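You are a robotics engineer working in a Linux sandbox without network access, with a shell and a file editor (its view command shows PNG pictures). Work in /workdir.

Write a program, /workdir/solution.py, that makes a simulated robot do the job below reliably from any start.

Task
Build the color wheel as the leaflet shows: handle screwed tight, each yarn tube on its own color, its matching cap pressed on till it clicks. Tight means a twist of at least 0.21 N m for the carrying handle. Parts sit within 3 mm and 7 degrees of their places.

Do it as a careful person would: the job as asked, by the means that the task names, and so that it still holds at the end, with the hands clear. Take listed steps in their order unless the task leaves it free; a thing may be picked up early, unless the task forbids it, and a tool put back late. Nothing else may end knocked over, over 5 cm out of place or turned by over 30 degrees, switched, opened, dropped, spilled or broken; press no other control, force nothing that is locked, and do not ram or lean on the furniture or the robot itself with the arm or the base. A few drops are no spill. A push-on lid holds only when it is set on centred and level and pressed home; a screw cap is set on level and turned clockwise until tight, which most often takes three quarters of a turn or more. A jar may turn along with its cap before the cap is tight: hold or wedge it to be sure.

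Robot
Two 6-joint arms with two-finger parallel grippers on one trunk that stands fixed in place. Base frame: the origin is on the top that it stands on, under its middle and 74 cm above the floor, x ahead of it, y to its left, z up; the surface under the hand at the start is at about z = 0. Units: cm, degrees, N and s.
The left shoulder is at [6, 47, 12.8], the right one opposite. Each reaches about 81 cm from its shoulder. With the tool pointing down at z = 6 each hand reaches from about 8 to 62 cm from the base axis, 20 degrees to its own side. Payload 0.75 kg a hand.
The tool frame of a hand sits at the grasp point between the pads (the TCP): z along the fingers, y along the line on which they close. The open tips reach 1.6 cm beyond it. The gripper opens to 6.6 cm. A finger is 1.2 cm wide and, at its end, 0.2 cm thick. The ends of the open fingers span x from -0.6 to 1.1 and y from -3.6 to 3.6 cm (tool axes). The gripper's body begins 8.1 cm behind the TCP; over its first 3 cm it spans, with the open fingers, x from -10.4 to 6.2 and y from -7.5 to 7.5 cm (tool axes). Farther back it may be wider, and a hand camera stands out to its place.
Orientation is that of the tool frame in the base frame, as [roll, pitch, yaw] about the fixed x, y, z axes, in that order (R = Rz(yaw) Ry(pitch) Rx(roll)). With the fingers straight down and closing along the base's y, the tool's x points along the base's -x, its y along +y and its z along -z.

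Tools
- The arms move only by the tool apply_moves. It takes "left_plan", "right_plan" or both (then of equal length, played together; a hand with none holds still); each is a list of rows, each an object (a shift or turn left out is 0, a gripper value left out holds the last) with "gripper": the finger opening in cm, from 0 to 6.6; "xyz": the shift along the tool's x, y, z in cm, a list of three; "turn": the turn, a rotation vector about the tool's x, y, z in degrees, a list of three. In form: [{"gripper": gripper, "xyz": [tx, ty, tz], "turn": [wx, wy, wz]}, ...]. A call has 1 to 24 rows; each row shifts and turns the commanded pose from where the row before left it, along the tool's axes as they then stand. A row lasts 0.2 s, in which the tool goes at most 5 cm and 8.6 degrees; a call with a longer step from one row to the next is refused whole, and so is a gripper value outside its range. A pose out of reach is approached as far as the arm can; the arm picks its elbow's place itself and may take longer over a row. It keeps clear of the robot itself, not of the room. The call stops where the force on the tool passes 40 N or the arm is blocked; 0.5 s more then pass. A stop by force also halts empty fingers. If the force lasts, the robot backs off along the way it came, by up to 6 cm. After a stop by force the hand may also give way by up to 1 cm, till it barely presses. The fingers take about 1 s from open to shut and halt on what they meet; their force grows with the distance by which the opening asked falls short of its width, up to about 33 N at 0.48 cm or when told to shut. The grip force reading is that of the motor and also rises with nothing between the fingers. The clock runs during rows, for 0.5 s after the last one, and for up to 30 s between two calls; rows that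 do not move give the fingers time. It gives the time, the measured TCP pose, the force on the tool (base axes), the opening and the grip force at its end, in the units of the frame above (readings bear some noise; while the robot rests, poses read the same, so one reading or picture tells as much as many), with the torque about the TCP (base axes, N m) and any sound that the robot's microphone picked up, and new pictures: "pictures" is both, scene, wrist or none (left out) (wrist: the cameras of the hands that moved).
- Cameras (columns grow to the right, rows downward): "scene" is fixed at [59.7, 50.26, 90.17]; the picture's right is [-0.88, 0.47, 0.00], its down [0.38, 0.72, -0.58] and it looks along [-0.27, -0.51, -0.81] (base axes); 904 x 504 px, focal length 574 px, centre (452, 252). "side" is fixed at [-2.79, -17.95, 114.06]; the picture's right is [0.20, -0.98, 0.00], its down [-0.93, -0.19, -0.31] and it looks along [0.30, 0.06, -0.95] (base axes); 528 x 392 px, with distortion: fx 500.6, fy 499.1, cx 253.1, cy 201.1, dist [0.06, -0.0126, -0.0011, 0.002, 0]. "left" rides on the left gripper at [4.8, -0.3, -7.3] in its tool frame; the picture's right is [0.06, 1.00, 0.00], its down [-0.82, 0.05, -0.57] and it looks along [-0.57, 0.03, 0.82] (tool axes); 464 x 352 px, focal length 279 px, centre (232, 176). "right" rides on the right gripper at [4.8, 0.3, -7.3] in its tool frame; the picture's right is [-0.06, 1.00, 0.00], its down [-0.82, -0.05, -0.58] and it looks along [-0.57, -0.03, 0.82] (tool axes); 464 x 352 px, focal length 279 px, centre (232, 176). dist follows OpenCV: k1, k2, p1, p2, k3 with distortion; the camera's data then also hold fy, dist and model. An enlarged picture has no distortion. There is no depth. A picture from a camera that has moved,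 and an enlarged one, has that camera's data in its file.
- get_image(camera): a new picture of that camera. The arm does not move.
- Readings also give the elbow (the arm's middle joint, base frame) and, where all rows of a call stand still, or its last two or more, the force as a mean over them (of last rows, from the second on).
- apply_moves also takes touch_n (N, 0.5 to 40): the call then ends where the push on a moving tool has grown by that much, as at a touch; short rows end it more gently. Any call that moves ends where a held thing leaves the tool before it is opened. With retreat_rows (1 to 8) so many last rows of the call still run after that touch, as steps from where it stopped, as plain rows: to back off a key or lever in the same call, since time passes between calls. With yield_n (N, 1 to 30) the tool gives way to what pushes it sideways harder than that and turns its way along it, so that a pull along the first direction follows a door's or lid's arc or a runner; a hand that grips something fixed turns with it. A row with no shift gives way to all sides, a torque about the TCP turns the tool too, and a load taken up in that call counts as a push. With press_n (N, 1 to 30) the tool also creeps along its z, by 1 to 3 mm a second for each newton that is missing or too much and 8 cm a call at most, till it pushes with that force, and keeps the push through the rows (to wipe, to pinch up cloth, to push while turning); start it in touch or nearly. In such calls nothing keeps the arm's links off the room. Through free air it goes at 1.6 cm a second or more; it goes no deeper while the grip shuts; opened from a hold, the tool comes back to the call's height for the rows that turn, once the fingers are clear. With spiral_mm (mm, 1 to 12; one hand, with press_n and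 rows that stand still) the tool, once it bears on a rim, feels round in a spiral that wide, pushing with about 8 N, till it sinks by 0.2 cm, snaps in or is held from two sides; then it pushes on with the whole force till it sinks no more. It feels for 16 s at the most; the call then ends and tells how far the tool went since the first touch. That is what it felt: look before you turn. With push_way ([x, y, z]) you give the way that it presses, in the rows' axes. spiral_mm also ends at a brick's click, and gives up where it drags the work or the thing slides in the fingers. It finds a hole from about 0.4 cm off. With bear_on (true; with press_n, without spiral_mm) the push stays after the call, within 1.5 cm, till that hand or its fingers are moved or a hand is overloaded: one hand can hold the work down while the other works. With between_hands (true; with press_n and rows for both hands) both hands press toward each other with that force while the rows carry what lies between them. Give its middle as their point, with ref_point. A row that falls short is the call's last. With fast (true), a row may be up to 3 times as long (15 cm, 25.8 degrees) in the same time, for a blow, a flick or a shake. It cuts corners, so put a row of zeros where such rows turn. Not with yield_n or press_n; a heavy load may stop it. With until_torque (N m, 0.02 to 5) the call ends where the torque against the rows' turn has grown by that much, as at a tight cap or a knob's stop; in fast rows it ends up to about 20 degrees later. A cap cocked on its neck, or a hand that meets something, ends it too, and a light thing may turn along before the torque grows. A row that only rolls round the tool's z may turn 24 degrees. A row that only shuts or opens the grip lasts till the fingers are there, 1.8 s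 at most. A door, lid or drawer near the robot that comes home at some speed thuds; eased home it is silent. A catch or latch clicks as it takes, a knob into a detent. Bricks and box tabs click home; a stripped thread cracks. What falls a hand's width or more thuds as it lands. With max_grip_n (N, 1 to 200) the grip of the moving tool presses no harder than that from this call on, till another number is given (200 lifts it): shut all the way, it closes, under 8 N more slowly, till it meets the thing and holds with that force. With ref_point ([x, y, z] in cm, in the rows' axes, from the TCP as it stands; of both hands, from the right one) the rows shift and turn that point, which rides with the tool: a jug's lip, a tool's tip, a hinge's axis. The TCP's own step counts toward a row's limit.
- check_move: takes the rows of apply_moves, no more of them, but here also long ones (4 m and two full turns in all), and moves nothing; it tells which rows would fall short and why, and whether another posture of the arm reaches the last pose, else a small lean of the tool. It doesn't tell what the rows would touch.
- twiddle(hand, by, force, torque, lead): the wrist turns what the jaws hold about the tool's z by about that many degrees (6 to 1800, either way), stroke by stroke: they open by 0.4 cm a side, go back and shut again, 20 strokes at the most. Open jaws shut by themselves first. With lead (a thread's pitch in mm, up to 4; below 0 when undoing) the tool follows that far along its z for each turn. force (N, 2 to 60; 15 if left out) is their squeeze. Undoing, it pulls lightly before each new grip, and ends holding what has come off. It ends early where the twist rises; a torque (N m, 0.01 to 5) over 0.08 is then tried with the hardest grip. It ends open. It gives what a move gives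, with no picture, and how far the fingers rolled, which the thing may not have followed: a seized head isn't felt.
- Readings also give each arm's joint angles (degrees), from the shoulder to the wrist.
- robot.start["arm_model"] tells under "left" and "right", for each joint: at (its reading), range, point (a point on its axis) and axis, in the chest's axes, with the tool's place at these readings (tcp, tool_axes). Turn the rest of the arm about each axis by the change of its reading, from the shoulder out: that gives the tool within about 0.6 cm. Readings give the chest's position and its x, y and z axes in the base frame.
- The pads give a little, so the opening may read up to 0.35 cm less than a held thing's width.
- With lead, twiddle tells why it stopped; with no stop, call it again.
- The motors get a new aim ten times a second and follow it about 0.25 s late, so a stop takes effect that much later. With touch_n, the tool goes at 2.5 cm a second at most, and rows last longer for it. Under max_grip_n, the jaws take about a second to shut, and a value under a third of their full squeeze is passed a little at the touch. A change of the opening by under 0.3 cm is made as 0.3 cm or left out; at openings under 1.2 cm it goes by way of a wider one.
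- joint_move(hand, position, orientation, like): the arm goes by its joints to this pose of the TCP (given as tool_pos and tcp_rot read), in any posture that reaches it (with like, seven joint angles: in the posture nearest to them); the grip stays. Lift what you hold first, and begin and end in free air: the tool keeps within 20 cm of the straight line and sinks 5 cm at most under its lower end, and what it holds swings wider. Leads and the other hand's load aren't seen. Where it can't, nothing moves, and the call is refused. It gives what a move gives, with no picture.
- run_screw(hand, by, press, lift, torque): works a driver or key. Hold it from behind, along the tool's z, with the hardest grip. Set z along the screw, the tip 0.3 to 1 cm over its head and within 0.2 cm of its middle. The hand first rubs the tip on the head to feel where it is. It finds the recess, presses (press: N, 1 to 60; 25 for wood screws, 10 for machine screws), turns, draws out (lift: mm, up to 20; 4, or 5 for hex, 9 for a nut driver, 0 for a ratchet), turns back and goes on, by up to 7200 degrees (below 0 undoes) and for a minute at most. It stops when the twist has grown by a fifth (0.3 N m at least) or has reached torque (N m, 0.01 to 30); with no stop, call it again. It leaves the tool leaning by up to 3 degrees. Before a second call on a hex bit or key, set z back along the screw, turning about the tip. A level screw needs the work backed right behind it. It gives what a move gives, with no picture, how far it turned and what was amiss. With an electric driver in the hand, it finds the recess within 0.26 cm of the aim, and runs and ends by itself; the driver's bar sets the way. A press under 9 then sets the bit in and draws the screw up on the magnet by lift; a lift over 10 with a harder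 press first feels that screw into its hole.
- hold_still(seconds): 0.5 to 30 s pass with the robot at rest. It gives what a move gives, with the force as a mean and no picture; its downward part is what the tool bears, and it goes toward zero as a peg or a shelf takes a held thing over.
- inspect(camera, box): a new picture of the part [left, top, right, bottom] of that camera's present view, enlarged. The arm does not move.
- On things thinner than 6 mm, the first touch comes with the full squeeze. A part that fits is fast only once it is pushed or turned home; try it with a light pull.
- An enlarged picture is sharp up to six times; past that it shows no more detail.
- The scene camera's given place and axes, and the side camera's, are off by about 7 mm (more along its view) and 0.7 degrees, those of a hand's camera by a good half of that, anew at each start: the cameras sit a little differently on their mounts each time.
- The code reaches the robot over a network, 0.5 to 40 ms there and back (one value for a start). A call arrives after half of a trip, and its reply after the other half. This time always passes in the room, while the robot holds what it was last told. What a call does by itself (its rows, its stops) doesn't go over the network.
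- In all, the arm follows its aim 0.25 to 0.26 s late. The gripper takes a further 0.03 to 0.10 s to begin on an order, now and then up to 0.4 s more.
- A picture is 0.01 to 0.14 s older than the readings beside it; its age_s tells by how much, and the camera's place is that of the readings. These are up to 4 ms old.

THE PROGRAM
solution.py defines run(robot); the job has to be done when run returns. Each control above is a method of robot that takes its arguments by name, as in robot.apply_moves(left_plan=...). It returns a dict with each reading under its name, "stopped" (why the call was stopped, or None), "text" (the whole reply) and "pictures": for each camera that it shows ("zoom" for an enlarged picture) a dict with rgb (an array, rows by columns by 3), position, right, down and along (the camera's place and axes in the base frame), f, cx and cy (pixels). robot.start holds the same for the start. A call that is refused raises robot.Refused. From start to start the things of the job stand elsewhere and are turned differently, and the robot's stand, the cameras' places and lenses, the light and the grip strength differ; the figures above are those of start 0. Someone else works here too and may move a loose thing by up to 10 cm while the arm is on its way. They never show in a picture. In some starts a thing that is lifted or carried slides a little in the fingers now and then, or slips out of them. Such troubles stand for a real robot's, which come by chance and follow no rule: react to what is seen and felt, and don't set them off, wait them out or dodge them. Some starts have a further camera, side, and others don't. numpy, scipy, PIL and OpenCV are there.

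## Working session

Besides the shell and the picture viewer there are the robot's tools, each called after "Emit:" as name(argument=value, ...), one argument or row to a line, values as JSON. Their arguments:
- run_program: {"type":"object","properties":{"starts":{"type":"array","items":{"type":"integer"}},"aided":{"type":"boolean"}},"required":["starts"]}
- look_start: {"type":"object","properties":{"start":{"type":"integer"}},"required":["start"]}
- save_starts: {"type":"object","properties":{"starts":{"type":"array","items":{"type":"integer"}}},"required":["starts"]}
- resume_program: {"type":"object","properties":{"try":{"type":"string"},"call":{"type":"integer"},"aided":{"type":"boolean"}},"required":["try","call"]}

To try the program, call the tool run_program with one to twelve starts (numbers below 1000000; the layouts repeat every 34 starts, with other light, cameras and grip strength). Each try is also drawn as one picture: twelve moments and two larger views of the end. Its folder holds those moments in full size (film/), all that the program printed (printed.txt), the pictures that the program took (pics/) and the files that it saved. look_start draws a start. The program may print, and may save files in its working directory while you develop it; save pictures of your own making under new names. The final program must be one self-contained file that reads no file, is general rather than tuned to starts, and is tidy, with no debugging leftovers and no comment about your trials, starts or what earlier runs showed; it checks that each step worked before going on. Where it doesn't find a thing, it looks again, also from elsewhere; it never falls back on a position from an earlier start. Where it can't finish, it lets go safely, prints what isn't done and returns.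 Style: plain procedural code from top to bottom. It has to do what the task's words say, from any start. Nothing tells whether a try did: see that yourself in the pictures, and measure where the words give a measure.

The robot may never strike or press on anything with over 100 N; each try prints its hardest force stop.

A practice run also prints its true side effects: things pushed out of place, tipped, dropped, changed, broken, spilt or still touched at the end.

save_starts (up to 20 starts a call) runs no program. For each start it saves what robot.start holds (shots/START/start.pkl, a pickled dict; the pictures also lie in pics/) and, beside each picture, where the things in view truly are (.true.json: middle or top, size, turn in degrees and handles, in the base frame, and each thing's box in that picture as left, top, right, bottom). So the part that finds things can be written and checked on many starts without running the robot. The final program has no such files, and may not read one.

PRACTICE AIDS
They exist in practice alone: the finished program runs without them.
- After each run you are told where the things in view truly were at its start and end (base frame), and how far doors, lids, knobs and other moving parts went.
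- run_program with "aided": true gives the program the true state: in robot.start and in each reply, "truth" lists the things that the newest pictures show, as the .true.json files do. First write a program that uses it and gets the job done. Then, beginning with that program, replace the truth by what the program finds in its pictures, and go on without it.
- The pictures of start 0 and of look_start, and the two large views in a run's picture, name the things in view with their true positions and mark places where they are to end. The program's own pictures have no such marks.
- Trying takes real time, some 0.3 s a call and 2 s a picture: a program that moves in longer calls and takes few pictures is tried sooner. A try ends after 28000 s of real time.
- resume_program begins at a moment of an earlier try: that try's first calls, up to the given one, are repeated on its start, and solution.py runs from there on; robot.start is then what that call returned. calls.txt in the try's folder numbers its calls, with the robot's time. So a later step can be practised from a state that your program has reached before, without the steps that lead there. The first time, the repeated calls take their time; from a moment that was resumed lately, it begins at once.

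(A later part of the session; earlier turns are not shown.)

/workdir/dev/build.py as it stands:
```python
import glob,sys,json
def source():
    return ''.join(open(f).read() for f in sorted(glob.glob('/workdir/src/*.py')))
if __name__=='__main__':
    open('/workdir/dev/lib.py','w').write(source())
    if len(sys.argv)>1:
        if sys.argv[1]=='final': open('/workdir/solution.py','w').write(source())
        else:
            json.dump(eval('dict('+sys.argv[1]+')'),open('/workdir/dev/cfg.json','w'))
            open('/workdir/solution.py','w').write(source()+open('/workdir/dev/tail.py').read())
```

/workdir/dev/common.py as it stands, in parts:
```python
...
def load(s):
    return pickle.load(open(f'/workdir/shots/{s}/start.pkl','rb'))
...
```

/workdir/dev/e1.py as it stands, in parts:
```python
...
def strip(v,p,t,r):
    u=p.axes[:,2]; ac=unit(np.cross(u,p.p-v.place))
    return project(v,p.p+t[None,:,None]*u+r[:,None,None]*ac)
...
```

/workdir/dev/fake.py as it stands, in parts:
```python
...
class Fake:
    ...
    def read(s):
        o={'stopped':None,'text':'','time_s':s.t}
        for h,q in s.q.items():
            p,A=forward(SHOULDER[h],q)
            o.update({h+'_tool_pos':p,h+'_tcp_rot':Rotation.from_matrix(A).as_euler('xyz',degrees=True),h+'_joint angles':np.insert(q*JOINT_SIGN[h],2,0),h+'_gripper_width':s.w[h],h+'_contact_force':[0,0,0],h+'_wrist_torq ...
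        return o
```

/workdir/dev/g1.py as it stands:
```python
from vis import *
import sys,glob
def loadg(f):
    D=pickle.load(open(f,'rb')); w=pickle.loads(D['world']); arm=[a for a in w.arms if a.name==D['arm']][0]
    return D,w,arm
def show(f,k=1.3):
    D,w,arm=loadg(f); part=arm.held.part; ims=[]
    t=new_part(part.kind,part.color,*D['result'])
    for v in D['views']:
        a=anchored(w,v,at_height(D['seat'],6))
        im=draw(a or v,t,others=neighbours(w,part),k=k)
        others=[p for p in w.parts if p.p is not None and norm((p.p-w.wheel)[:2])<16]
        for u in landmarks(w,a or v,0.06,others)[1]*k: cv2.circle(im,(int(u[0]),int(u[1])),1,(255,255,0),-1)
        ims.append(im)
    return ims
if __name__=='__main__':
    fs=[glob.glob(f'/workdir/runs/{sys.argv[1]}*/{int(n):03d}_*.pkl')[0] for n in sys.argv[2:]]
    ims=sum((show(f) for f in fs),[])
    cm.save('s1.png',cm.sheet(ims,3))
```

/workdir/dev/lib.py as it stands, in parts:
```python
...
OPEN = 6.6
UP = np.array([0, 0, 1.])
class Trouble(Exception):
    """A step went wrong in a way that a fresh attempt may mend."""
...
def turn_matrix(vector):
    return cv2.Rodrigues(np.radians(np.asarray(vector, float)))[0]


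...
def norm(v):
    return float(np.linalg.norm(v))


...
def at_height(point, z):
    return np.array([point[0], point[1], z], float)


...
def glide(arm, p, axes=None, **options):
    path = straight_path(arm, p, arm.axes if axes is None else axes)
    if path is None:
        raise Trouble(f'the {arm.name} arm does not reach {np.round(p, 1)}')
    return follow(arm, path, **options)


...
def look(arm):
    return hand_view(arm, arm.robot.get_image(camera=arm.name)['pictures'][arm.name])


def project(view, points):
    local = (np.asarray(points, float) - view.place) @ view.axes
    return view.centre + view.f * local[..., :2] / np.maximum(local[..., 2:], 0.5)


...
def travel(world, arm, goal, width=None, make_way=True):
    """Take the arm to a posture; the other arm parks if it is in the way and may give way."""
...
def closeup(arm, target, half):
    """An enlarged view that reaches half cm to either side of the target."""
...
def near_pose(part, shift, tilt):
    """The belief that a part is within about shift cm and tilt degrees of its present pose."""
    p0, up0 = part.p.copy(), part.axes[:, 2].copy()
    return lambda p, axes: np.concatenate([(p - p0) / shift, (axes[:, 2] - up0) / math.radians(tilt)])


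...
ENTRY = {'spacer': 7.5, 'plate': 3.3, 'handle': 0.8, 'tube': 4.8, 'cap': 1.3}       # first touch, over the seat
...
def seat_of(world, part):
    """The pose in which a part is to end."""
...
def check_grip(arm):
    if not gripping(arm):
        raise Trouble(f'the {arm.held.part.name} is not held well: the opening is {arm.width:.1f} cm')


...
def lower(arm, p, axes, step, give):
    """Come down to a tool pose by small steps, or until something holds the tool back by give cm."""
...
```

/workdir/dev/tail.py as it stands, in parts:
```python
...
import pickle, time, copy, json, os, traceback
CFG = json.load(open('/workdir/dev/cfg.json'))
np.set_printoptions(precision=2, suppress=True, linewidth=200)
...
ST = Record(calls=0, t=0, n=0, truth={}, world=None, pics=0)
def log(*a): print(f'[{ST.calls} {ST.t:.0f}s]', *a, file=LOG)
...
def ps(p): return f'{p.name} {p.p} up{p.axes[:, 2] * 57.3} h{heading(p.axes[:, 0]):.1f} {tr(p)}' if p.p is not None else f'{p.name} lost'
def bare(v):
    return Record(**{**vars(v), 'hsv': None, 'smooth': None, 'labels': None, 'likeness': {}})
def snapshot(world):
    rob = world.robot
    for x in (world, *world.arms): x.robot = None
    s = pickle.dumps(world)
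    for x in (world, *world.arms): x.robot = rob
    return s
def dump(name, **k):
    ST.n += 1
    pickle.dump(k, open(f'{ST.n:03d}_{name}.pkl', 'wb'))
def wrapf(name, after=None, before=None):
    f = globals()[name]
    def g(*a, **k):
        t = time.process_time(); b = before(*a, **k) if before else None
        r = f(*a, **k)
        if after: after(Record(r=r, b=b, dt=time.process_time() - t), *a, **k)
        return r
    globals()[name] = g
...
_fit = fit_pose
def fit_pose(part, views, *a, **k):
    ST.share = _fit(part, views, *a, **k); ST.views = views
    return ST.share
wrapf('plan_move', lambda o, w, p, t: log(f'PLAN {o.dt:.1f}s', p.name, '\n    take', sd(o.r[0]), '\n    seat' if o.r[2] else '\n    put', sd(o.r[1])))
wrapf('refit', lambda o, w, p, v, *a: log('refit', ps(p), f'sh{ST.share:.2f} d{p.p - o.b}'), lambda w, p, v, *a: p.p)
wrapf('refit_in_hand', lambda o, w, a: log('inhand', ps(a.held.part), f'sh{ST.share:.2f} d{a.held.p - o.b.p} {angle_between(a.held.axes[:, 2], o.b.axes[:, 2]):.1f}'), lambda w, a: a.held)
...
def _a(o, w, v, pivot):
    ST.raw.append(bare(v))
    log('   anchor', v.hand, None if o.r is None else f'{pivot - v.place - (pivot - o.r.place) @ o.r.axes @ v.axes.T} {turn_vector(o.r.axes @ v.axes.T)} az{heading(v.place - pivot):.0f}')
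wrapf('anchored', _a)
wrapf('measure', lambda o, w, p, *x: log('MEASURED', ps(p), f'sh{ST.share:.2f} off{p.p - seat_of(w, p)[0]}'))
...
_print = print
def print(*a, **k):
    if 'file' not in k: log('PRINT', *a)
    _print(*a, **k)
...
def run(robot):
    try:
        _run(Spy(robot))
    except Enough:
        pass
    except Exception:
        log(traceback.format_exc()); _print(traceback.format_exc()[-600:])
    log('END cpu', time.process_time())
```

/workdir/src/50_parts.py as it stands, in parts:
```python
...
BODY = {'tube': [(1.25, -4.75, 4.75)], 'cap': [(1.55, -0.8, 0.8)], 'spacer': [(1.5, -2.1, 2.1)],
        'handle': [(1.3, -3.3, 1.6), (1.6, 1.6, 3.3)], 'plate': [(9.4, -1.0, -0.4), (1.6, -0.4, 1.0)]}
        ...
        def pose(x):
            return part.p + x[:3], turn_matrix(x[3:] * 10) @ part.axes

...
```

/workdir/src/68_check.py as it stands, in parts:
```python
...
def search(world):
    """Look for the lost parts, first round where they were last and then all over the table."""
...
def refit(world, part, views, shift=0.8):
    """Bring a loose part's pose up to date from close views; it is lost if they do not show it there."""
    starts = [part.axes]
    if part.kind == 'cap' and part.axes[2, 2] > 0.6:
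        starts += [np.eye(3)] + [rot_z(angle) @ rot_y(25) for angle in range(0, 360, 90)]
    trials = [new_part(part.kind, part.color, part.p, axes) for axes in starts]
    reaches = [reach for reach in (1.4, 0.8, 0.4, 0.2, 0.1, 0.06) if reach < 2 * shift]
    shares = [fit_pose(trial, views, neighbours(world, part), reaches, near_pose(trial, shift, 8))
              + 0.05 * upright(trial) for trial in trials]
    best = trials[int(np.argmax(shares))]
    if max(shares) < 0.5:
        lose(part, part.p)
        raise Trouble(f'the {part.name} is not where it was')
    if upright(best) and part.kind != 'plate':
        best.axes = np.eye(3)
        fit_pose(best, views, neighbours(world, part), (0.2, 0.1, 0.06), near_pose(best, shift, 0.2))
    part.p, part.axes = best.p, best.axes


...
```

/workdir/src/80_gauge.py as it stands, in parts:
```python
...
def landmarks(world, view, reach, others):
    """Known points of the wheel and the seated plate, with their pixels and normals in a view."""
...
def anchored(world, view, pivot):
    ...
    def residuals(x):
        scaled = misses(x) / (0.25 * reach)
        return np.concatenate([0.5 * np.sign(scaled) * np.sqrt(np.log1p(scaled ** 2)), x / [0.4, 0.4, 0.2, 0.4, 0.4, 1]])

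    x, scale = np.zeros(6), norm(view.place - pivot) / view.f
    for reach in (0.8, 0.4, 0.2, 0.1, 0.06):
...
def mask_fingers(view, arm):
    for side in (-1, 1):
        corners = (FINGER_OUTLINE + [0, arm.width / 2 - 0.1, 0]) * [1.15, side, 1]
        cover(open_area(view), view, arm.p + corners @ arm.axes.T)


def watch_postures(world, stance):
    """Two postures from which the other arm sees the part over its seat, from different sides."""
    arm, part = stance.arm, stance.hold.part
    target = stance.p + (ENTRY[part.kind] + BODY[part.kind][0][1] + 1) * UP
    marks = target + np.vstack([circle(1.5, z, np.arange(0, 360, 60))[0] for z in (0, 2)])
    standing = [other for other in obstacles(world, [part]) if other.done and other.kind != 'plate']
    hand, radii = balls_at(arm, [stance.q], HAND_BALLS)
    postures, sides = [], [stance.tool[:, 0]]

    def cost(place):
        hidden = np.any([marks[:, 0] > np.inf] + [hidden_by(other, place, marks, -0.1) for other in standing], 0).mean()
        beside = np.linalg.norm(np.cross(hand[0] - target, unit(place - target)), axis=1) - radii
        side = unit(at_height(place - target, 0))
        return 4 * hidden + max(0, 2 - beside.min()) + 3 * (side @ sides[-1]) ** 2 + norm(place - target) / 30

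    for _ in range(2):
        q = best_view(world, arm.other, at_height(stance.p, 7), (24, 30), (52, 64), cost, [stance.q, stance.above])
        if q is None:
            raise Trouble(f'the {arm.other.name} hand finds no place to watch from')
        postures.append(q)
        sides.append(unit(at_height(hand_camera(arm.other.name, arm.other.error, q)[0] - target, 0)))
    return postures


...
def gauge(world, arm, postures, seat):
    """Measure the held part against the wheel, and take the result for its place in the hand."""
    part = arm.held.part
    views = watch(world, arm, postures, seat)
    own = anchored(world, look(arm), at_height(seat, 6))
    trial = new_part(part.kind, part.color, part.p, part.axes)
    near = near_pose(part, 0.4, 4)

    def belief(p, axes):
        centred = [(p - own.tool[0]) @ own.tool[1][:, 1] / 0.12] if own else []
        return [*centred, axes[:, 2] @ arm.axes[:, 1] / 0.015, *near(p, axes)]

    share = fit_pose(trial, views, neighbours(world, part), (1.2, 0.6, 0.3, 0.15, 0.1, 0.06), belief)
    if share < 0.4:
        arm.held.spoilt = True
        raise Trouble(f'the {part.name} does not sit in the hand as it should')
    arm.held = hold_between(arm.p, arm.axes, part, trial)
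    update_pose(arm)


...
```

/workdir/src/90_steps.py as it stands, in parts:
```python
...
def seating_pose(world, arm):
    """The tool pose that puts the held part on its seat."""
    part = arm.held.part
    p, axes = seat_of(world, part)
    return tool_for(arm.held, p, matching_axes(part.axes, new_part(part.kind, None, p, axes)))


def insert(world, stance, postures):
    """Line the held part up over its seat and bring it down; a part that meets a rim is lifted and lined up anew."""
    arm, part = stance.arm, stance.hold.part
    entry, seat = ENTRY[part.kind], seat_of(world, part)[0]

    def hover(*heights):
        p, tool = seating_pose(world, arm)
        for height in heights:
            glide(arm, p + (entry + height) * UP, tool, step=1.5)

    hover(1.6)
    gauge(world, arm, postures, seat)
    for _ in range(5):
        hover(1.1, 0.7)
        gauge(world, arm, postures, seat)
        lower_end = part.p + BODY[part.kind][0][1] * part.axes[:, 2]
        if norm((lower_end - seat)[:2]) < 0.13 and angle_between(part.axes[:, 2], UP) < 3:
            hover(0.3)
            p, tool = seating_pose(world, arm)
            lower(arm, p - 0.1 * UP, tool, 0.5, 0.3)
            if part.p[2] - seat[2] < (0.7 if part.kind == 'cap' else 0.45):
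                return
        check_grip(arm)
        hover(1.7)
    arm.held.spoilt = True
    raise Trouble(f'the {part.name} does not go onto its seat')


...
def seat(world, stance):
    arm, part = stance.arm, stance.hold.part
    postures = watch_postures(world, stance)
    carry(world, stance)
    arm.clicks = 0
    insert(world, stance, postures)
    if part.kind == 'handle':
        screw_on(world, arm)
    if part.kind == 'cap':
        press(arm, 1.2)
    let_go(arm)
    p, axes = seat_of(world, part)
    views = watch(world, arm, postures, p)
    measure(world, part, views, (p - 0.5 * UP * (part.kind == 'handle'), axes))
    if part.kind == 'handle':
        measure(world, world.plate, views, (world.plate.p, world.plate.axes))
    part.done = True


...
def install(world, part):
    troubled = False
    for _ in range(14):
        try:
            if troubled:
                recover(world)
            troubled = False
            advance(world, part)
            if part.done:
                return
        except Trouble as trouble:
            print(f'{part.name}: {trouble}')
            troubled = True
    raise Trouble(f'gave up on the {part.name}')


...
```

View /workdir/view/s1.png

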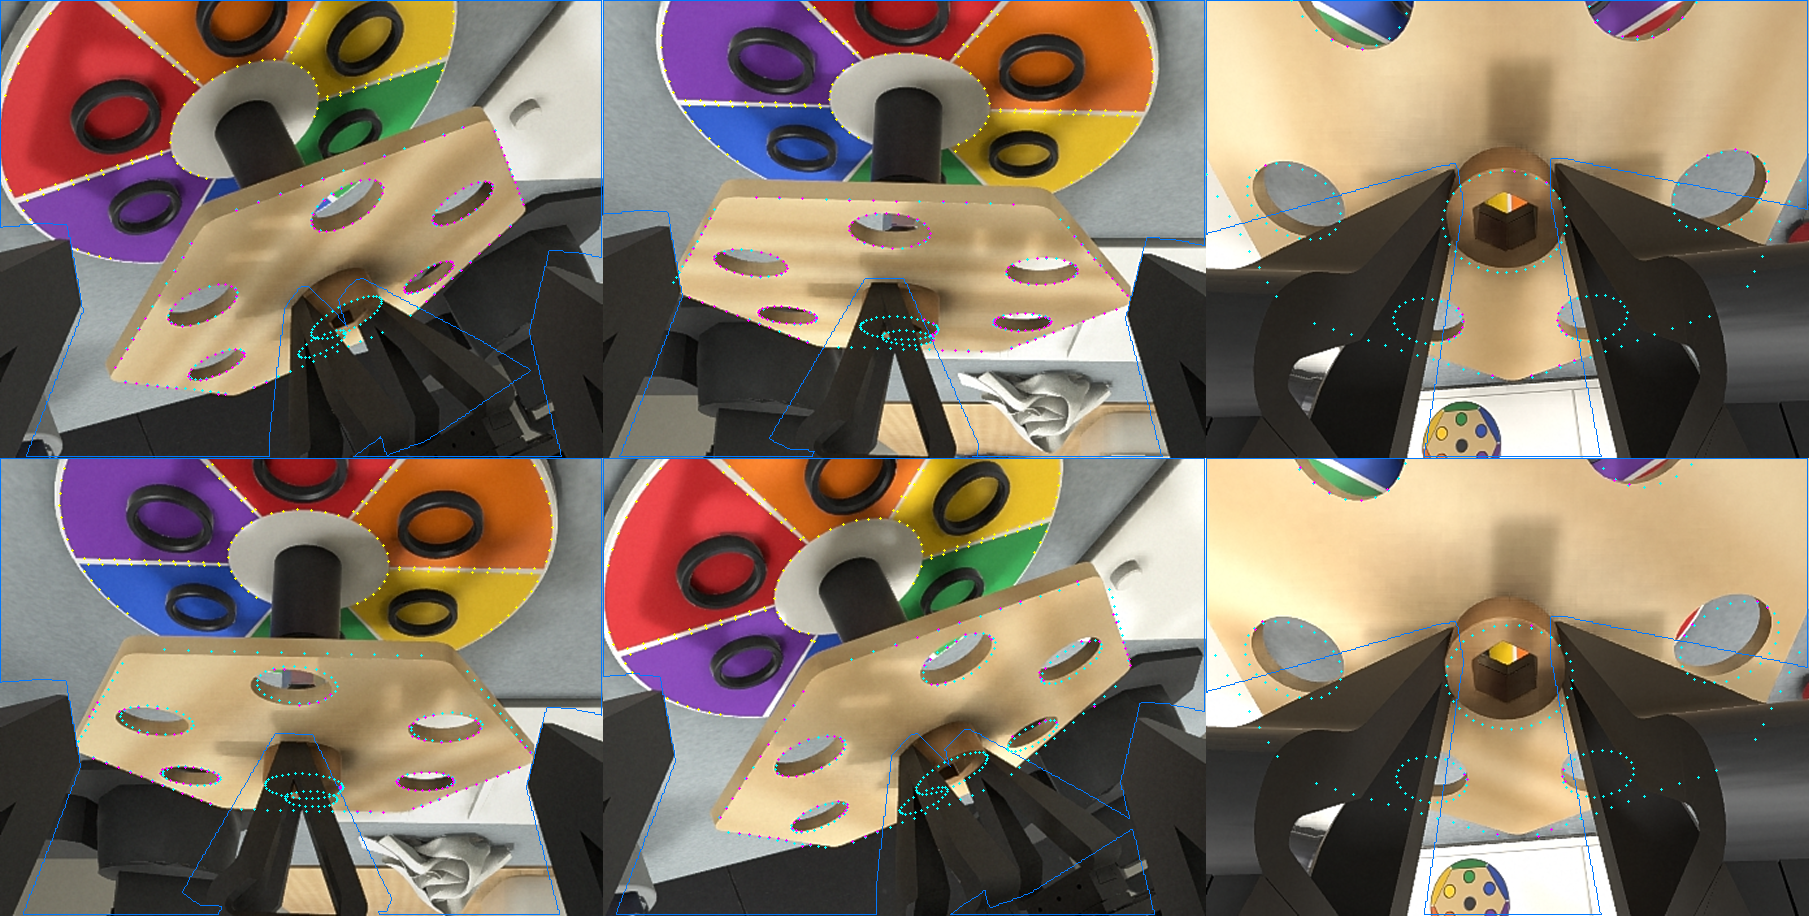

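```bash
cd /workdir/src; cat > /workdir/dev/ed.py <<'E'
import re
def sub(f,a,b):
    f='/workdir/src/'+f
    s=open(f).read(); assert s.count(a)==1,(f,a,s.count(a)); open(f,'w').write(s.replace(a,b))
def setdef(f,name,new):
    """replace a whole top-level function"""
    f='/workdir/src/'+f; s=open(f).read()
    m=re.search(r'^def '+name+r'\(.*?(?=^\S|\Z)',s,re.S|re.M); assert m,name
    tail='\n\n\n' if m.end()<len(s) else '\n'
    body=new.strip('\n')
    open(f,'w').write(s[:m.start()]+(body+tail if body else '')+s[m.end():])
E
cat > /tmp/e.py <<'E'
import sys; sys.path.insert(0,'/workdir/dev')
from ed import *
setdef('80_gauge.py','anchored','''
def carried_view(view, before, after):
    """The view as it would be had it moved along with a frame from one pose to another."""
    turn = after[1] @ before[1].T
    return Record(**{**vars(view), 'place': after[0] + turn @ (view.place - before[0]), 'axes': turn @ view.axes,
                     'tool': (after[0] + turn @ (view.tool[0] - before[0]), turn @ view.tool[1])})


def anchored(world, view, pivot):
    """The view, shifted so that the landmarks show where they are known to be; None if they do not."""
    others = [part for part in world.parts if part.p is not None and norm((part.p - world.wheel)[:2]) < 16]

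    def shifted(x):
        return carried_view(view, (pivot, np.eye(3)), (pivot + x[:3], turn_matrix(x[3:])))

    def misses(x):
        return ((project(shifted(x), points) - found) * normals).sum(1) * scale

    def residuals(x):
        return np.concatenate([softened(misses(x), reach), x / [0.4, 0.4, 0.2, 0.6, 0.6, 1]])

    x, scale = np.zeros(6), norm(view.place - pivot) / view.f
    for prepare in (open_area, smoothed, color_labels):
        prepare(view)
    for reach in (0.8, 0.4, 0.2, 0.1, 0.06):
        points, found, normals = landmarks(world, shifted(x), reach, others)
        if len(points) < 35:
            return None
        x = least_squares(residuals, x, max_nfev=10).x
    return shifted(x) if np.mean(np.abs(misses(x)) < 0.02 + scale) > 0.6 else None
''')
sub('50_parts.py',"""            scaled = misses(x) / (0.25 * reach)
            known = belief(*pose(x)) if belief else []
            return np.concatenate([0.5 * np.sign(scaled) * np.sqrt(np.log1p(scaled ** 2)), x / 1.5, known])
""","""            return np.concatenate([softened(misses(x), reach), x / 1.5, belief(*pose(x)) if belief else []])
""")
sub('50_parts.py',"def fit_pose(",'''def softened(misses, reach):
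    """Misses weighted so that the far ones count for little."""
    return 0.5 * np.sign(misses) * np.sqrt(np.log1p((4 * misses / reach) ** 2))


def fit_pose(''')
sub('80_gauge.py',"def watch_postures(",'''def field_of(part, seat):
    """The middle and the half height of what a view of a part's seat has to show."""
    return (at_height(seat, 7.5), 8.5) if part.color else (at_height(seat, 5), 11)


def watch_postures(''')
sub('80_gauge.py',"at_height(stance.p, 7), (24, 30)","field_of(part, stance.p)[0], (24, 30)")
setdef('80_gauge.py','watch','''
def watch(world, arm, postures, field):
    """Views by the other arm's camera, tied to the landmarks; each notes where the watched hand was."""
    views = []
    for q in sorted(postures, key=lambda q: norm(q - arm.other.q)):
        if norm(q - arm.other.q) > 3:
            travel(world, arm.other, q, OPEN, make_way=False)
        view = closeup(arm.other, *field)
        view.watched = arm.p, arm.axes
        mask_fingers(view, arm)
        views.append(anchored(world, view, field[0]))
    if not any(views):
        world.wheel_lost = True
        raise Trouble('the wheel base is not where it was')
    return list(filter(None, views))
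''')
sub('80_gauge.py',"""    views = watch(world, arm, postures, seat)
    own = anchored(world, look(arm), at_height(seat, 6))
""","""    views = watch(world, arm, postures, field_of(part, seat))
    views = [carried_view(view, view.watched, (arm.p, arm.axes)) for view in views]
    own = anchored(world, look(arm), at_height(seat, 6)) if part.kind != 'plate' else None
""")
sub('90_steps.py',"views = watch(world, arm, postures, p)","views = watch(world, arm, postures, field_of(part, p))")
setdef('90_steps.py','insert','''
def hover(world, arm, *heights):
    """Take the held part through these heights over its first touch with its seat."""
    p, tool = seating_pose(world, arm)
    for height in heights:
        glide(arm, p + (ENTRY[arm.held.part.kind] + height) * UP, tool, step=1.5, rest=1)


def line_up(world, arm):
    """Come down to just over the first touch, again and again until the part's lower end is well centred."""
    part = arm.held.part
    for tolerance in (0.07, 0.08, 0.1, 0.12, 0.15):
        hover(world, arm, 0.55, 0.25)
        lower_end = part.p + BODY[part.kind][0][1] * part.axes[:, 2]
        if norm((lower_end - seat_of(world, part)[0])[:2]) < tolerance:
            return
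        hover(world, arm, 1.4, 0.9)


def insert(world, arm, postures):
    """Bring the held part down onto its seat; where it meets a rim it is lifted and gauged anew."""
    part = arm.held.part
    seat = seat_of(world, part)[0]
    hover(world, arm, 1.8)
    gauge(world, arm, postures, seat)
    for _ in range(4):
        hover(world, arm, 1.3, 0.9)
        gauge(world, arm, postures, seat)
        line_up(world, arm)
        p, tool = seating_pose(world, arm)
        lower(arm, p - 0.1 * UP, tool, 0.5, 0.35)
        if part.p[2] - seat[2] < (0.7 if part.kind == 'cap' else 0.45):
            return
        check_grip(arm)
        hover(world, arm, 1.8)
    arm.held.spoilt = part.kind != 'plate'
    raise Trouble(f'the {part.name} does not go onto its seat')
''')
sub('90_steps.py',"insert(world, stance, postures)\n    if","insert(world, arm, postures)\n    if")
sub('80_gauge.py',"arm.held.spoilt = True","arm.held.spoilt = part.kind != 'plate'")
sub('68_check.py',"reaches, near_pose(trial, shift, 8))","reaches, near_pose(trial, [shift, shift, 0.25], 8))")
sub('90_steps.py',"""    raise Trouble(f'gave up on the {part.name}')""","""    raise Trouble(f'gave up on the {part.name}')""")
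sub('90_steps.py',"for _ in range(14):","for _ in range(8):")
E
python /tmp/e.py; cd ../dev; python - <<'E'
s=open('tail.py').read()
s=s.replace("""wrapf('refit', lambda o, w, p, v, *a: log('refit', ps(p), f'sh{ST.share:.2f} d{p.p - o.b}'), lambda w, p, v, *a: p.p)""",
"""def _rb(w, p, v, *a):
    if CFG.get('dump'): dump('refit', world=snapshot(w), part=p.name, views=[bare(x) for x in v], args=a, truth=ST.truth)
    return p.p
wrapf('refit', lambda o, w, p, v, *a: log('refit', ps(p), f'sh{ST.share:.2f} d{p.p - o.b}'), _rb)
def _lu(o, w, a):
    p = a.held.part; log('lined up', p.p + BODY[p.kind][0][1] * p.axes[:, 2] - seat_of(w, p)[0], 'calls', ST.calls - o.b)
wrapf('line_up', _lu, lambda w, a: ST.calls)""")
s=s.replace("    log('   anchor', v.hand,","    if o.r is None or CFG.get('anchors'): log('   anchor', v.hand,")
s=s.replace("_print(traceback.format_exc()[-600:])","_print(traceback.format_exc()[-150:])")
open('tail.py','w').write(s)
E
python build.py "dump=1,count=15"
```

```text
(no output)
```

Emit:
run_program(
  starts=[0],
  aided=true,
)

```text
start 0: the program ran to its end; ended at 815 s after 644 calls; force stops 0; side effects: wheel tube green is still touched; picture: runs/024_start0/film.png
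truly, at the start (base frame, cm): color wheel base middle [25.8, -11.4, 4.3], turned -7.0 degrees; long spacer middle [33.2, -29.0, 2.9], turned 154.0 degrees; tube guide plate middle [39.0, -49.4, 2.3], turned -179.0 degrees; red yarn tube middle [44.0, 0.8, 1.2], turned 2.0 degrees; orange yarn tube middle [20.7, 6.8, 5.6], turned -61.0 degrees; yellow yarn tube middle [43.5, 32.2, 5.6], turned 93.0 degrees; green yarn tube middle [33.5, 13.7, 5.6], turned 165.0 degrees; blue yarn tube middle [32.4, 24.6, 5.6], turned -107.0 degrees; purple yarn tube middle [23.3, 11.7, 5.6], turned -35.0 degrees; carrying handle middle [45.3, -33.0, 2.3], turned -119.0 degrees; red tube cap middle [37.1, 6.6, 1.6], turned 179.0 degrees; orange tube cap middle [20.7, 25.2, 1.6], turned 175.0 degrees; yellow tube cap middle [29.8, 18.5, 1.6], turned 8.0 degrees; green tube cap middle [38.3, 31.9, 1.6], turned -9.0 degrees; blue tube cap middle [22.6, 34.6, 1.4], turned 148.0 degrees; purple tube cap middle [30.1, 32.3, 1.6], turned -160.0 degrees
truly, at the end (base frame, cm): color wheel base middle [25.8, -11.4, 4.3], turned -7.0 degrees; long spacer middle [25.8, -11.3, 3.1], turned 89.0 degrees; tube guide plate middle [25.8, -11.3, 6.2], turned 173.0 degrees; red yarn tube middle [26.6, -5.1, 5.8], turned -151.0 degrees; orange yarn tube middle [31.4, -9.0, 5.8], turned 116.0 degrees; yellow yarn tube middle [30.7, -15.1, 5.8], turned -147.0 degrees; green yarn tube middle [6.1, 1.4, 1.2], turned -8.0 degrees; blue yarn tube middle [20.0, -13.7, 5.8], turned 8.0 degrees; purple yarn tube middle [20.8, -7.6, 5.8], turned -20.0 degrees; carrying handle middle [25.8, -11.4, 10.5], turned -39.0 degrees; red tube cap middle [37.1, 6.6, 1.6], turned 179.0 degrees; orange tube cap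 middle [20.7, 25.2, 1.6], turned 175.0 degrees; yellow tube cap middle [29.8, 18.5, 1.6], turned 8.0 degrees; green tube cap middle [38.3, 31.9, 1.6], turned -9.0 degrees; blue tube cap middle [22.6, 34.6, 1.4], turned 148.0 degrees; purple tube cap middle [30.1, 32.3, 1.6], turned -160.0 degrees
handle: the handle is not where it was
handle: the handle is not where it was
blue tube: the blue tube is not where it was
green tube: the green tube is not where it was
green tube: there is no way to move the green tube
green tube: there is no way to move the green tube
green tube: there is no way to move the green tube
green tube: there is no way to move the green tube
green tube: there is no way to move the green tube
green tube: there is no way to move the green tube
~^^^^^^^^^
  File "solution.py", line 1983, in install
    raise Trouble(f'gave up on the {part.name}')
<run_path>.Trouble: gave up on the green tube
```

```bash
cd /workdir/runs/024_start0; cat > /workdir/dev/lg.sh <<'E'
#!/bin/bash
# compact log view: lg.sh RUN from to
f=$(ls /workdir/runs/$1*/log.txt | head -1)
sed -n "${2:-1},${3:-9999}p" $f | sed -E 's/\[ +/[/g; s/ +\]/]/g; s/  +/ /g; s/ h-?[0-9.]+ / /; s/ 5[67]\.[0-9]*\]/]/' | cut -c1-${4:-170}
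E
chmod +x /workdir/dev/lg.sh; wc -l log.txt; /workdir/dev/lg.sh 024 36 175 | grep -v "grip .* [45]\.[0-9] ->"
```

```text
278 log.txt
[113 130s] gauge 0.5s plate [25.76 -11.25 11.42] up[0.04 0.52] T[26.0, -11.3, 11.4] t0 sh0.76 n2 miss[0.08 0.03] d[-0.09 -0.02 0.13]
[118 135s] gauge 0.4s plate [25.81 -11.38 10.44] up[0.45 -0.] T[26.0, -11.5, 10.5] t1 sh0.87 n2 miss[0.12 -0.09] d[0.03 -0.04 0.]
[128 145s] lined up [0.02 -0.06 2.58] calls 10
[136 151s] lowered [-0. 0.02 0.05] F [2.3 0.9 7.3] plate [25.67 -11.26 6.15]
[141 157s] anchor left None
[141 157s] MEASURED plate [25.65 -11.32 6.14] up[0.08 0.32] T[25.8, -11.3, 6.2] t0 sh0.89 off[-0.03 -0.04 -0.06]
[143 159s] refit handle [45.64 -32.96 2.25] up[28.25 49.77 2.92] T[45.6, -33.1, 2.3] t87 sh0.53 d[0.25 -0.17 -0.19]
[143 159s] evidence 1.28
[145 161s] PRINT handle: the handle is not where it was
[153 168s] detect 0.1s 
 handle [45.53 -32.98 2.25] up[26.52 49.41 11.76] T[45.6, -33.1, 2.3] t87
[155 170s] refit handle [45.58 -32.9 2.16] up[28.19 49.78 3.18] T[45.6, -33.1, 2.3] t87 sh0.60 d[0.05 0.08 -0.1]
[155 170s] evidence 2.73
[155 170s] PLAN 1.4s handle 
 take right c0.0 lean90 p[45.58 -32.9 2.16] w5.6 q[21. 23. 97. 2. 58. -41.] 
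 put right c0.0 lean90 p[48. -48. 1.3] w5.6 q[-1. 26. 94. 0. 60. -1.]
[157 175s] refit handle [45.67 -32.82 2.1] up[28.22 49.85 1.28] T[45.6, -33.1, 2.3] t87 sh0.54 d[0.09 0.09 -0.05]
[159 176s] refit handle [45.71 -32.73 2.04] up[28.45 49.68 2.34] T[45.6, -33.1, 2.3] t87 sh0.58 d[0.04 0.09 -0.06]
[162 180s] grip right 0 -> 3.05
[165 184s] inhand handle [47.97 -48.21 4.26] up[57.3 0.23 0.5] T[47.7, -48.4, 4.4] t89 sh0.63 d[0.07 -0.06 -0.04] 0.5
[171 189s] lowered [0.11 -0.01 0.95] F [0.4 -0.1 6.7] handle [48.11 -48. 1.44]
[173 192s] PLAN 0.2s handle 
 take right c0.7 lean60 p[48.11 -48. 1.44] w5.6 q[-1. 48. 59. -0. 103. -0.] 
 put right c0.4 lean60 p[48. -54. 3.3] w5.6 q[-31. 39. 84. 49. 96. -133.]
[175 194s] refit handle [47.87 -47.93 1.49] up[57.23 -0.41 -2.83] T[47.8, -48.1, 1.9] t95 sh0.56 d[-0.24 0.07 0.05]
[177 195s] PRINT handle: the handle is not where it was
[187 206s] detect 0.1s 
 handle [48.08 -48.04 1.58] up[56.9 -0.56 -6.73] T[47.8, -48.1, 1.9] t95
[189 209s] refit handle [47.93 -48.07 1.9] up[57.16 -0.03 -3.96] T[47.8, -48.1, 1.9] t95 sh0.53 d[-0.16 -0.04 0.32]
[189 209s] evidence 0.86
[191 211s] refit handle [47.95 -47.94 1.88] up[57.14 -0.58 -4.2] T[47.8, -48.1, 1.9] t95 sh0.50 d[0.02 0.13 -0.02]
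[191 211s] evidence 1.15
[191 211s] PLAN 0.1s handle 
 take right c1.2 lean60 p[47.95 -47.94 1.88] w5.0 q[-1. 46. 63. -0. 105. -0.] 
 put right c0.4 lean60 p[48. -54. 3.3] w5.0 q[-31. 41. 84. 48. 94. -135.]
[193 214s] refit handle [48.04 -47.94 2.07] up[57.3 -0.25 -0.51] T[47.8, -48.1, 1.9] t95 sh0.53 d[0.1 0. 0.19]
[195 215s] refit handle [47.96 -47.95 1.74] up[57.09 -0.86 -4.8] T[47.8, -48.1, 1.9] t95 sh0.53 d[-0.08 -0.01 -0.33]
[198 219s] grip right 0 -> 2.81
[201 224s] inhand handle [47.7 -54.1 6.29] up[0.12 1.85] T[47.5, -54.7, 6.0] t0 sh0.53 d[0.01 -0.03 0.14] 1.6
[206 228s] lowered [0.13 -0. 1.09] F [-7.3 4.7 3.3] handle [48.13 -54.01 3.59]
[208 230s] PLAN 0.0s handle 
 take right c0.0 lean-0 p[48.13 -54.01 3.59] w5.6 q[-9. 19. 96. -0. 66. 34.] 
 seat right c0.0 lean-0 p[25.68 -11.28 11.] w5.6 q[61. 12. 91. 0. 77. 46.]
[210 234s] refit handle [48.22 -54.46 3.06] up[-0.11 -0.04] T[48.0, -54.5, 3.3] t0 sh0.81 d[0.09 -0.45 -0.53]
[212 235s] refit handle [48.27 -54.47 2.99] up[-0.11 -0.07] T[48.0, -54.5, 3.3] t0 sh0.78 d[0.05 -0.01 -0.06]
[215 239s] grip right 0 -> 3.05
[224 254s] gauge 0.7s handle [25.55 -11.2 13.83] up[-0.34 -0.22] T[25.7, -11.3, 13.9] t1 sh0.65 n2 miss[-0.11 0.1] d[-0.25 -0.02 0.21]
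[230 261s] gauge 0.6s handle [25.79 -11.43 12.67] up[-0.02 0.49] T[26.0, -11.5, 12.7] t1 sh0.65 n2 miss[0.11 -0.18] d[0.02 -0.04 0.03]
[240 272s] lined up [0.06 -0.02 -2.27] calls 10
[243 274s] lowered [-0.03 0.03 0.08] F [0. 1.9 6.5] handle [25.65 -11.26 10.98]
[244 278s] twist (np.float64(112.20408269878156), False) [-0.13 0.16 0.07] [3.6 6.4 2.] [25.6 -11.52 13.7]
[247 285s] grip right 0 -> 3.05
[249 295s] twist (np.float64(318.9489508727962), False) [0.05 -0.09 0.15] [2.3 5.3 -3.5] [25.68 -11.09 14.17]
[252 303s] grip right 0 -> 3.07
[256 324s] twist (np.float64(318.99903407532975), False) [0.15 -0.34 0.17] [2.2 3.4 -8.6] [25.59 -11.1 14.13]
[259 332s] grip right 0 -> 3.07
[261 343s] twist (np.float64(319.9027388586645), False) [-0.03 0.05 0.07] [-1.3 -1.6 0.1] [25.55 -11.19 14.06]
[264 350s] grip right 0 -> 3.07
[266 362s] twist (np.float64(319.28211237532264), False) [-0.09 0. 0.08] [4.7 8.9 0.8] [25.59 -11.14 13.94]
[269 370s] grip right 0 -> 3.05
[270 374s] STOP stopped in row 10 (right hand): the torque grew by the amount asked; the commanded pose is now the measured one
[270 374s] twist (np.float64(64.09532736095923), np.False_) [-0.05 -0.01 -0.35] [1.8 3.6 2.6] [25.66 -11.35 13.81]
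[273 379s] grip right 0 -> 3.07
[274 380s] STOP stopped in row 3 (right hand): the torque grew by the amount asked; the commanded pose is now the measured one
[274 380s] twist (np.float64(4.224475446387828), np.True_) [0.08 -0.1 -0.48] [-1.7 -0.7 -0.1] [25.43 -11.41 13.54]
[279 386s] MEASURED handle [25.66 -11.3 10.43] up[-0.09 0.83] T[25.8, -11.4, 10.5] t0 sh0.62 off[-0.02 -0.01 -0.57]
[279 386s] MEASURED plate [25.65 -11.31 6.15] up[0.03 0.28] T[25.8, -11.3, 6.2] t0 sh0.90 off[-0.03 -0.03 -0.05]
[281 389s] refit red tube [43.85 1.34 1.46] up[-1.75 57.27 -0.21] T[44.0, 0.8, 1.2] t90 sh0.90 d[-0.06 0.06 0.21]
[281 389s] evidence -2.87
[281 389s] PLAN 0.7s red tube 
 take right c0.5 lean-60 p[43.85 1.34 1.46] w4.9 q[42. 41. 72. 29. 50. -65.] 
 put right c0.1 lean-60 p[42. -38. 4.75] w4.9 q[-4. 37. 82. 37. 109. 37.]
[284 395s] refit red tube [43.73 0.96 1.31] up[1.8 -57.24 1.81] T[44.0, 0.8, 1.2] t90 sh0.94 d[-0.13 -0.38 -0.15]
[286 397s] refit red tube [43.75 1.03 1.27] up[1.9 -57.25 1.52] T[44.0, 0.8, 1.2] t90 sh0.91 d[0.02 0.07 -0.04]
[289 400s] grip right 0 -> 2.35
[292 406s] inhand red tube [41.45 -37.75 7.71] up[3.56 -5.82] T[41.8, -38.3, 7.7] t1 sh0.86 d[-0.1 0.06 0.5] 6.8
[295 409s] lowered [0.01 0.01 1.63] F [1.2 -0.4 6.3] red tube [42.03 -37.99 5.57]
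[297 412s] PLAN 1.0s red tube 
 take right c0.0 lean-10 p[42.03 -37.99 5.57] w4.9 q[14. 14. 98. 2. 78. 10.] 
 seat right c0.4 lean-10 p[26.46 -5.16 5.75] w4.9 q[63. 32. 69. 3. 89. 17.]
[299 415s] refit red tube [42.85 -38.82 5.54] up[-0.33 0.19] T[42.7, -39.0, 5.6] t0 sh0.97 d[0.82 -0.83 -0.04]
[301 416s] refit red tube [42.84 -38.83 5.53] up[-0.42 0.03] T[42.7, -39.0, 5.6] t0 sh0.98 d[-0.01 -0.01 -0.01]
[304 420s] grip right 0 -> 2.35
[312 430s] gauge 0.6s red tube [26.57 -5.15 12.69] up[-0.02 -0.73] T[26.7, -5.2, 12.7] t1 sh1.00 n2 miss[0.12 0.07] d[0.08 -0.04 0.14]
[318 435s] gauge 0.5s red tube [26.41 -5.12 11.39] up[0.21 0.19] T[26.5, -5.2, 11.5] t0 sh0.97 n2 miss[-0.07 0.03] d[-0.03 0.01 -0.1]
[324 441s] lined up [-0.01 0.05 0.46] calls 6
[335 450s] lowered [0.06 0.1 0.07] F [-0.9 1.9 2.3] red tube [26.53 -5.06 5.72]
[340 455s] MEASURED red tube [26.42 -5.01 5.72] up[1.93 -1.85] T[26.6, -5.1, 5.8] t0 sh0.65 off[-0.04 0.15 -0.03]
[340 455s] PLAN 0.7s orange tube 
 take right c0.3 lean-10 p[20.52 6.85 5.62] w4.9 q[78. 40. 55. -8. 79. -127.] 
 seat right c0.2 lean-10 p[31.38 -8.94 5.75] w4.9 q[54. 29. 74. 6. 85. 38.]
[343 462s] refit orange tube [19.94 6.51 5.69] up[6.19 4.52] T[20.7, 6.8, 5.6] t0 sh0.96 d[-0.59 -0.34 0.07]
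[345 464s] refit orange tube [20.31 6.86 5.47] up[-0.03 0.18] T[20.7, 6.8, 5.6] t0 sh0.98 d[0.38 0.35 -0.22]
[348 468s] grip right 0 -> 2.38
[356 481s] gauge 0.7s orange tube [31.35 -8.91 12.21] up[0.31 0.55] T[31.5, -8.9, 12.3] t1 sh0.87 n2 miss[-0.05 -0.02] d[-0.07 -0.11 -0.16]
[362 486s] gauge 0.6s orange tube [31.42 -8.94 11.38] up[-0.13 -0.09] T[31.5, -9.0, 11.5] t0 sh0.90 n2 miss[0.05 -0.] d[0. -0.04 -0.02]
[364 489s] lined up [0.03 -0.03 0.13] calls 2
[374 496s] lowered [-0.04 -0.03 0.04] F [1.2 1.4 2.4] orange tube [31.34 -8.97 5.69]
[379 502s] MEASURED orange tube [31.36 -8.95 5.73] up[0.08 0.07] T[31.4, -9.0, 5.8] t0 sh0.52 off[-0.02 -0.01 -0.02]
[379 502s] PLAN 0.3s yellow tube 
 take left c0.0 lean-0 p[43.34 32.37 5.91] w4.9 q[-22. 12. 99. 0. 69. -63.] 
 put left c0.0 lean-0 p[12. -2. 4.75] w4.9 q[-83. 31. 72. 0. 77. 7.]
[382 508s] refit yellow tube [43.35 32.3 5.81] up[-0.11 -0.2] T[43.5, 32.2, 5.6] t0 sh0.92 d[0.01 -0.07 -0.1]
[384 509s] refit yellow tube [43.44 32.36 5.48] up[-0.24 -0.22] T[43.5, 32.2, 5.6] t0 sh0.95 d[0.09 0.06 -0.33]
[387 512s] grip left 0 -> 2.35
[390 518s] inhand yellow tube [11.96 -1.84 8.02] up[0.28 0.87] T[12.1, -1.9, 8.1] t0 sh0.96 d[0.02 -0.01 -0.08] 0.8
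[397 524s] lowered [0.06 -0.16 0.69] F [0.7 -2.4 4.9] yellow tube [12.06 -2.17 4.64]
[399 526s] PLAN 1.0s yellow tube 
 take right c0.0 lean-10 p[12.06 -2.17 4.64] w4.9 q[84. 29. 75. -5. 84. -26.] 
 seat right c0.4 lean-10 p[30.57 -15.08 5.75] w4.9 q[49. 17. 92. 8. 77. 47.]
[402 533s] refit yellow tube [11.99 -2.12 4.81] up[-0.34 -0.33] T[12.3, -2.2, 4.8] t0 sh0.89 d[-0.08 0.04 0.17]
[404 535s] refit yellow tube [11.99 -2.18 4.53] up[-0.23 -0.29] T[12.3, -2.2, 4.8] t0 sh0.96 d[0. -0.05 -0.29]
[407 539s] grip right 0 -> 2.35
[415 552s] anchor right None
[415 552s] gauge 0.6s yellow tube [30.41 -15.19 12.32] up[0.73 -0.41] T[30.5, -15.1, 12.3] t1 sh0.96 n2 miss[-0.22 -0.07] d[-0.07 -0.13 -0.02]
[421 558s] anchor right None
[421 558s] gauge 0.5s yellow tube [30.47 -15.03 11.39] up[-0.03 0.2] T[30.6, -15.1, 11.3] t1 sh0.96 n2 miss[-0.1 0.04] d[-0.07 0.06 -0.04]
[423 560s] lined up [-0.04 -0.03 0.28] calls 2
[434 568s] lowered [-0.01 -0.03 0.2] F [2.5 1.6 4.8] yellow tube [30.57 -15.09 5.85]
[437 571s] anchor left None
[439 575s] MEASURED yellow tube [30.98 -14.84 5.87] up[-1.36 1.25] T[30.7, -15.1, 5.8] t0 sh0.65 off[0.41 0.24 0.12]
[439 575s] PLAN 0.6s purple tube 
 take left c0.0 lean10 p[23.15 11.8 5.75] w4.9 q[-65. 6. 107. 1. 58. -5.] 
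 seat left c0.8 lean10 p[20.73 -7.54 5.75] w4.9 q[-77. 40. 55. 5. 77. -33.]
```

```bash
cd /workdir/runs/024_start0; /workdir/dev/lg.sh 024 176 262 | grep -v "grip .* [45]\.[0-9] ->" | grep -v "gauge\|lined" | tail -52; python - <<'E'
import sys; sys.path.insert(0,'/workdir/dev')
from g1 import *
w=pickle.load(open(sorted(glob.glob('state*'))[0],'rb'))
print([(f.kind,f.p) for f in w.fixtures])
E
```

```text
[530 678s] evidence 1.62
[532 680s] refit blue tube [22.14 1.97 1.79] up[39.66 -40.97 5.66] T[22.3, 1.9, 1.8] t83 sh0.92 d[0.08 -0. -0.18]
[532 680s] evidence 1.22
[532 680s] PLAN 1.1s blue tube 
 take right c1.4 lean-90 p[22.14 1.97 1.79] w4.9 q[74. 41. 66. -5. 76. -59.] 
 put right c0.1 lean-90 p[42. -12. 1.25] w4.9 q[44. 36. 75. 0. 68. -1.]
[535 688s] refit blue tube [21.86 2. 1.7] up[39.62 -40.27 9.59] T[22.3, 1.9, 1.8] t83 sh0.99 d[-0.27 0.03 -0.09]
[537 689s] refit blue tube [21.88 1.99 1.72] up[39.7 -40.07 10.08] T[22.3, 1.9, 1.8] t83 sh0.98 d[0.02 -0.01 0.02]
[540 692s] grip right 0 -> 2.35
[543 697s] inhand blue tube [42.1 -11.87 4.76] up[-40.8 -40.23 0.05] T[42.1, -12.1, 4.6] t93 sh0.76 d[0.04 -0.02 -0.05] 0.1
[548 702s] lowered [-0.01 -0.13 0.99] F [-5.3 -7.9 6.5] blue tube [41.98 -12.13 1.44]
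[550 704s] PLAN 0.7s blue tube 
 take right c6.5 lean60 p[41.98 -12.13 1.44] w4.9 q[38. 23. 107. 39. 27. 145.] 
 put right c0.4 lean60 p[48. -46. 4.75] w4.9 q[-19. 41. 82. 46. 98. -135.]
[552 709s] refit blue tube [41.84 -12.26 1.22] up[-41.1 -39.84 -2.49] T[42.0, -12.4, 1.2] t90 sh0.93 d[-0.15 -0.12 -0.23]
[554 710s] refit blue tube [41.8 -12.19 1.12] up[-41.05 -39.86 -3.08] T[42.0, -12.4, 1.2] t90 sh0.94 d[-0.04 0.06 -0.1]
[557 713s] grip right 0 -> 2.35
[561 722s] inhand blue tube [48.17 -46.23 8.01] up[0.03 -3.56] T[48.1, -46.6, 7.8] t4 sh0.83 d[0.21 -0.01 -0.03] 2.8
[567 727s] lowered [-0.11 0.04 1.02] F [-2.8 0.5 6.5] blue tube [47.88 -45.96 4.97]
[569 729s] PLAN 0.7s blue tube 
 take right c0.0 lean-0 p[47.88 -45.96 4.97] w4.9 q[2. 16. 95. 0. 69. -44.] 
 seat right c0.1 lean-0 p[19.92 -13.68 5.75] w4.9 q[68. 6. 108. 0. 66. 38.]
[571 733s] refit blue tube [48.03 -46.01 4.56] up[-0.12 0.04] T[47.8, -46.3, 4.8] t0 sh0.69 d[0.14 -0.05 -0.42]
[573 734s] refit blue tube [48.02 -46. 4.55] up[-0.18 0.08] T[47.8, -46.3, 4.8] t0 sh0.73 d[-0. 0.01 -0.01]
[576 738s] grip right 0 -> 2.38
[589 754s] anchor left None
[603 764s] lowered [0.03 0.03 0.38] F [0.5 0.5 7.7] blue tube [19.95 -13.64 6.03]
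[606 767s] anchor left None
[608 769s] MEASURED blue tube [19.92 -13.74 5.67] up[-0.86 0.28] T[20.0, -13.7, 5.8] t0 sh0.51 off[-0. -0.05 -0.08]
[608 769s] PLAN 0.4s green tube 
 take left c0.0 lean-0 p[33.36 13.83 5.71] w4.9 q[-51. 18. 91. -0. 72. -42.] 
 put left c0.0 lean-0 p[20. 2. 4.75] w4.9 q[-73. 26. 79. 0. 74. 2.]
[611 774s] refit green tube [33.87 13.56 5.71] up[-7.01 2.6] T[33.5, 13.7, 5.6] t0 sh0.84 d[0.51 -0.27 0.01]
[613 775s] refit green tube [34.1 13.47 5.74] up[-12.2 5.74 55.69] T[33.5, 13.7, 5.6] t0 sh0.85 d[0.22 -0.09 0.02]
[616 779s] grip left 0 -> 2.45
[619 783s] inhand green tube [19.89 1.91 7.86] up[-1.03 1.44] T[20.1, 2.6, 8.1] t13 sh0.85 d[-0. 0.03 0.14] 1.5
[626 789s] lowered [0.12 -0.11 0.68] F [0.9 -1.9 5.5] green tube [20.14 1.88 4.63]
[628 792s] PLAN 1.1s green tube 
 take right c0.0 lean-0 p[20.14 1.88 4.63] w4.9 q[74. 34. 66. -0. 79. -41.] 
 seat right c0.5 lean-0 p[24.84 -17.46 5.75] w4.9 q[58. 4. 110. 0. 66. 13.]
[631 800s] PRINT green tube: the green tube is not where it was
[640 811s] detect 0.1s 
 green tube [5.9 1.61 1.76] up[-8.51 -56.4 -5.43] T[6.1, 1.4, 1.2] t90
[642 813s] refit green tube [5.96 1.59 1.28] up[-7.45 -56.81 -0.57] T[6.1, 1.4, 1.2] t90 sh0.84 d[0.06 -0.02 -0.48]
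[642 813s] evidence 1.46
[644 815s] refit green tube [5.86 1.56 1.61] up[-7.73 -56.77 -0.38] T[6.1, 1.4, 1.2] t90 sh0.78 d[-0.1 -0.03 0.34]
[644 815s] evidence 2.31
[644 815s] PRINT green tube: there is no way to move the green tube
[644 815s] PRINT green tube: there is no way to move the green tube
[644 815s] PRINT green tube: there is no way to move the green tube
[644 815s] PRINT green tube: there is no way to move the green tube
[644 815s] PRINT green tube: there is no way to move the green tube
[('pole', array([0., 0., 0.])), ('arm base', array([ 6., 47.,  0.])), ('arm base', array([  6., -47.,   0.])), ('wheel', array([ 25.68, -11.28,   0.  ])), ('board', array([33.13, 20.12,  0.  ])), ('racks', array([33.13, 20.12,  0.  ])), ('board', array([ 32.33, -41.07,   0.  ])), ('pegs', array([ 32.33, -41.07,   0.  ])), ('leaflet', array([50.73, -9.28,  0.  ]))]
```

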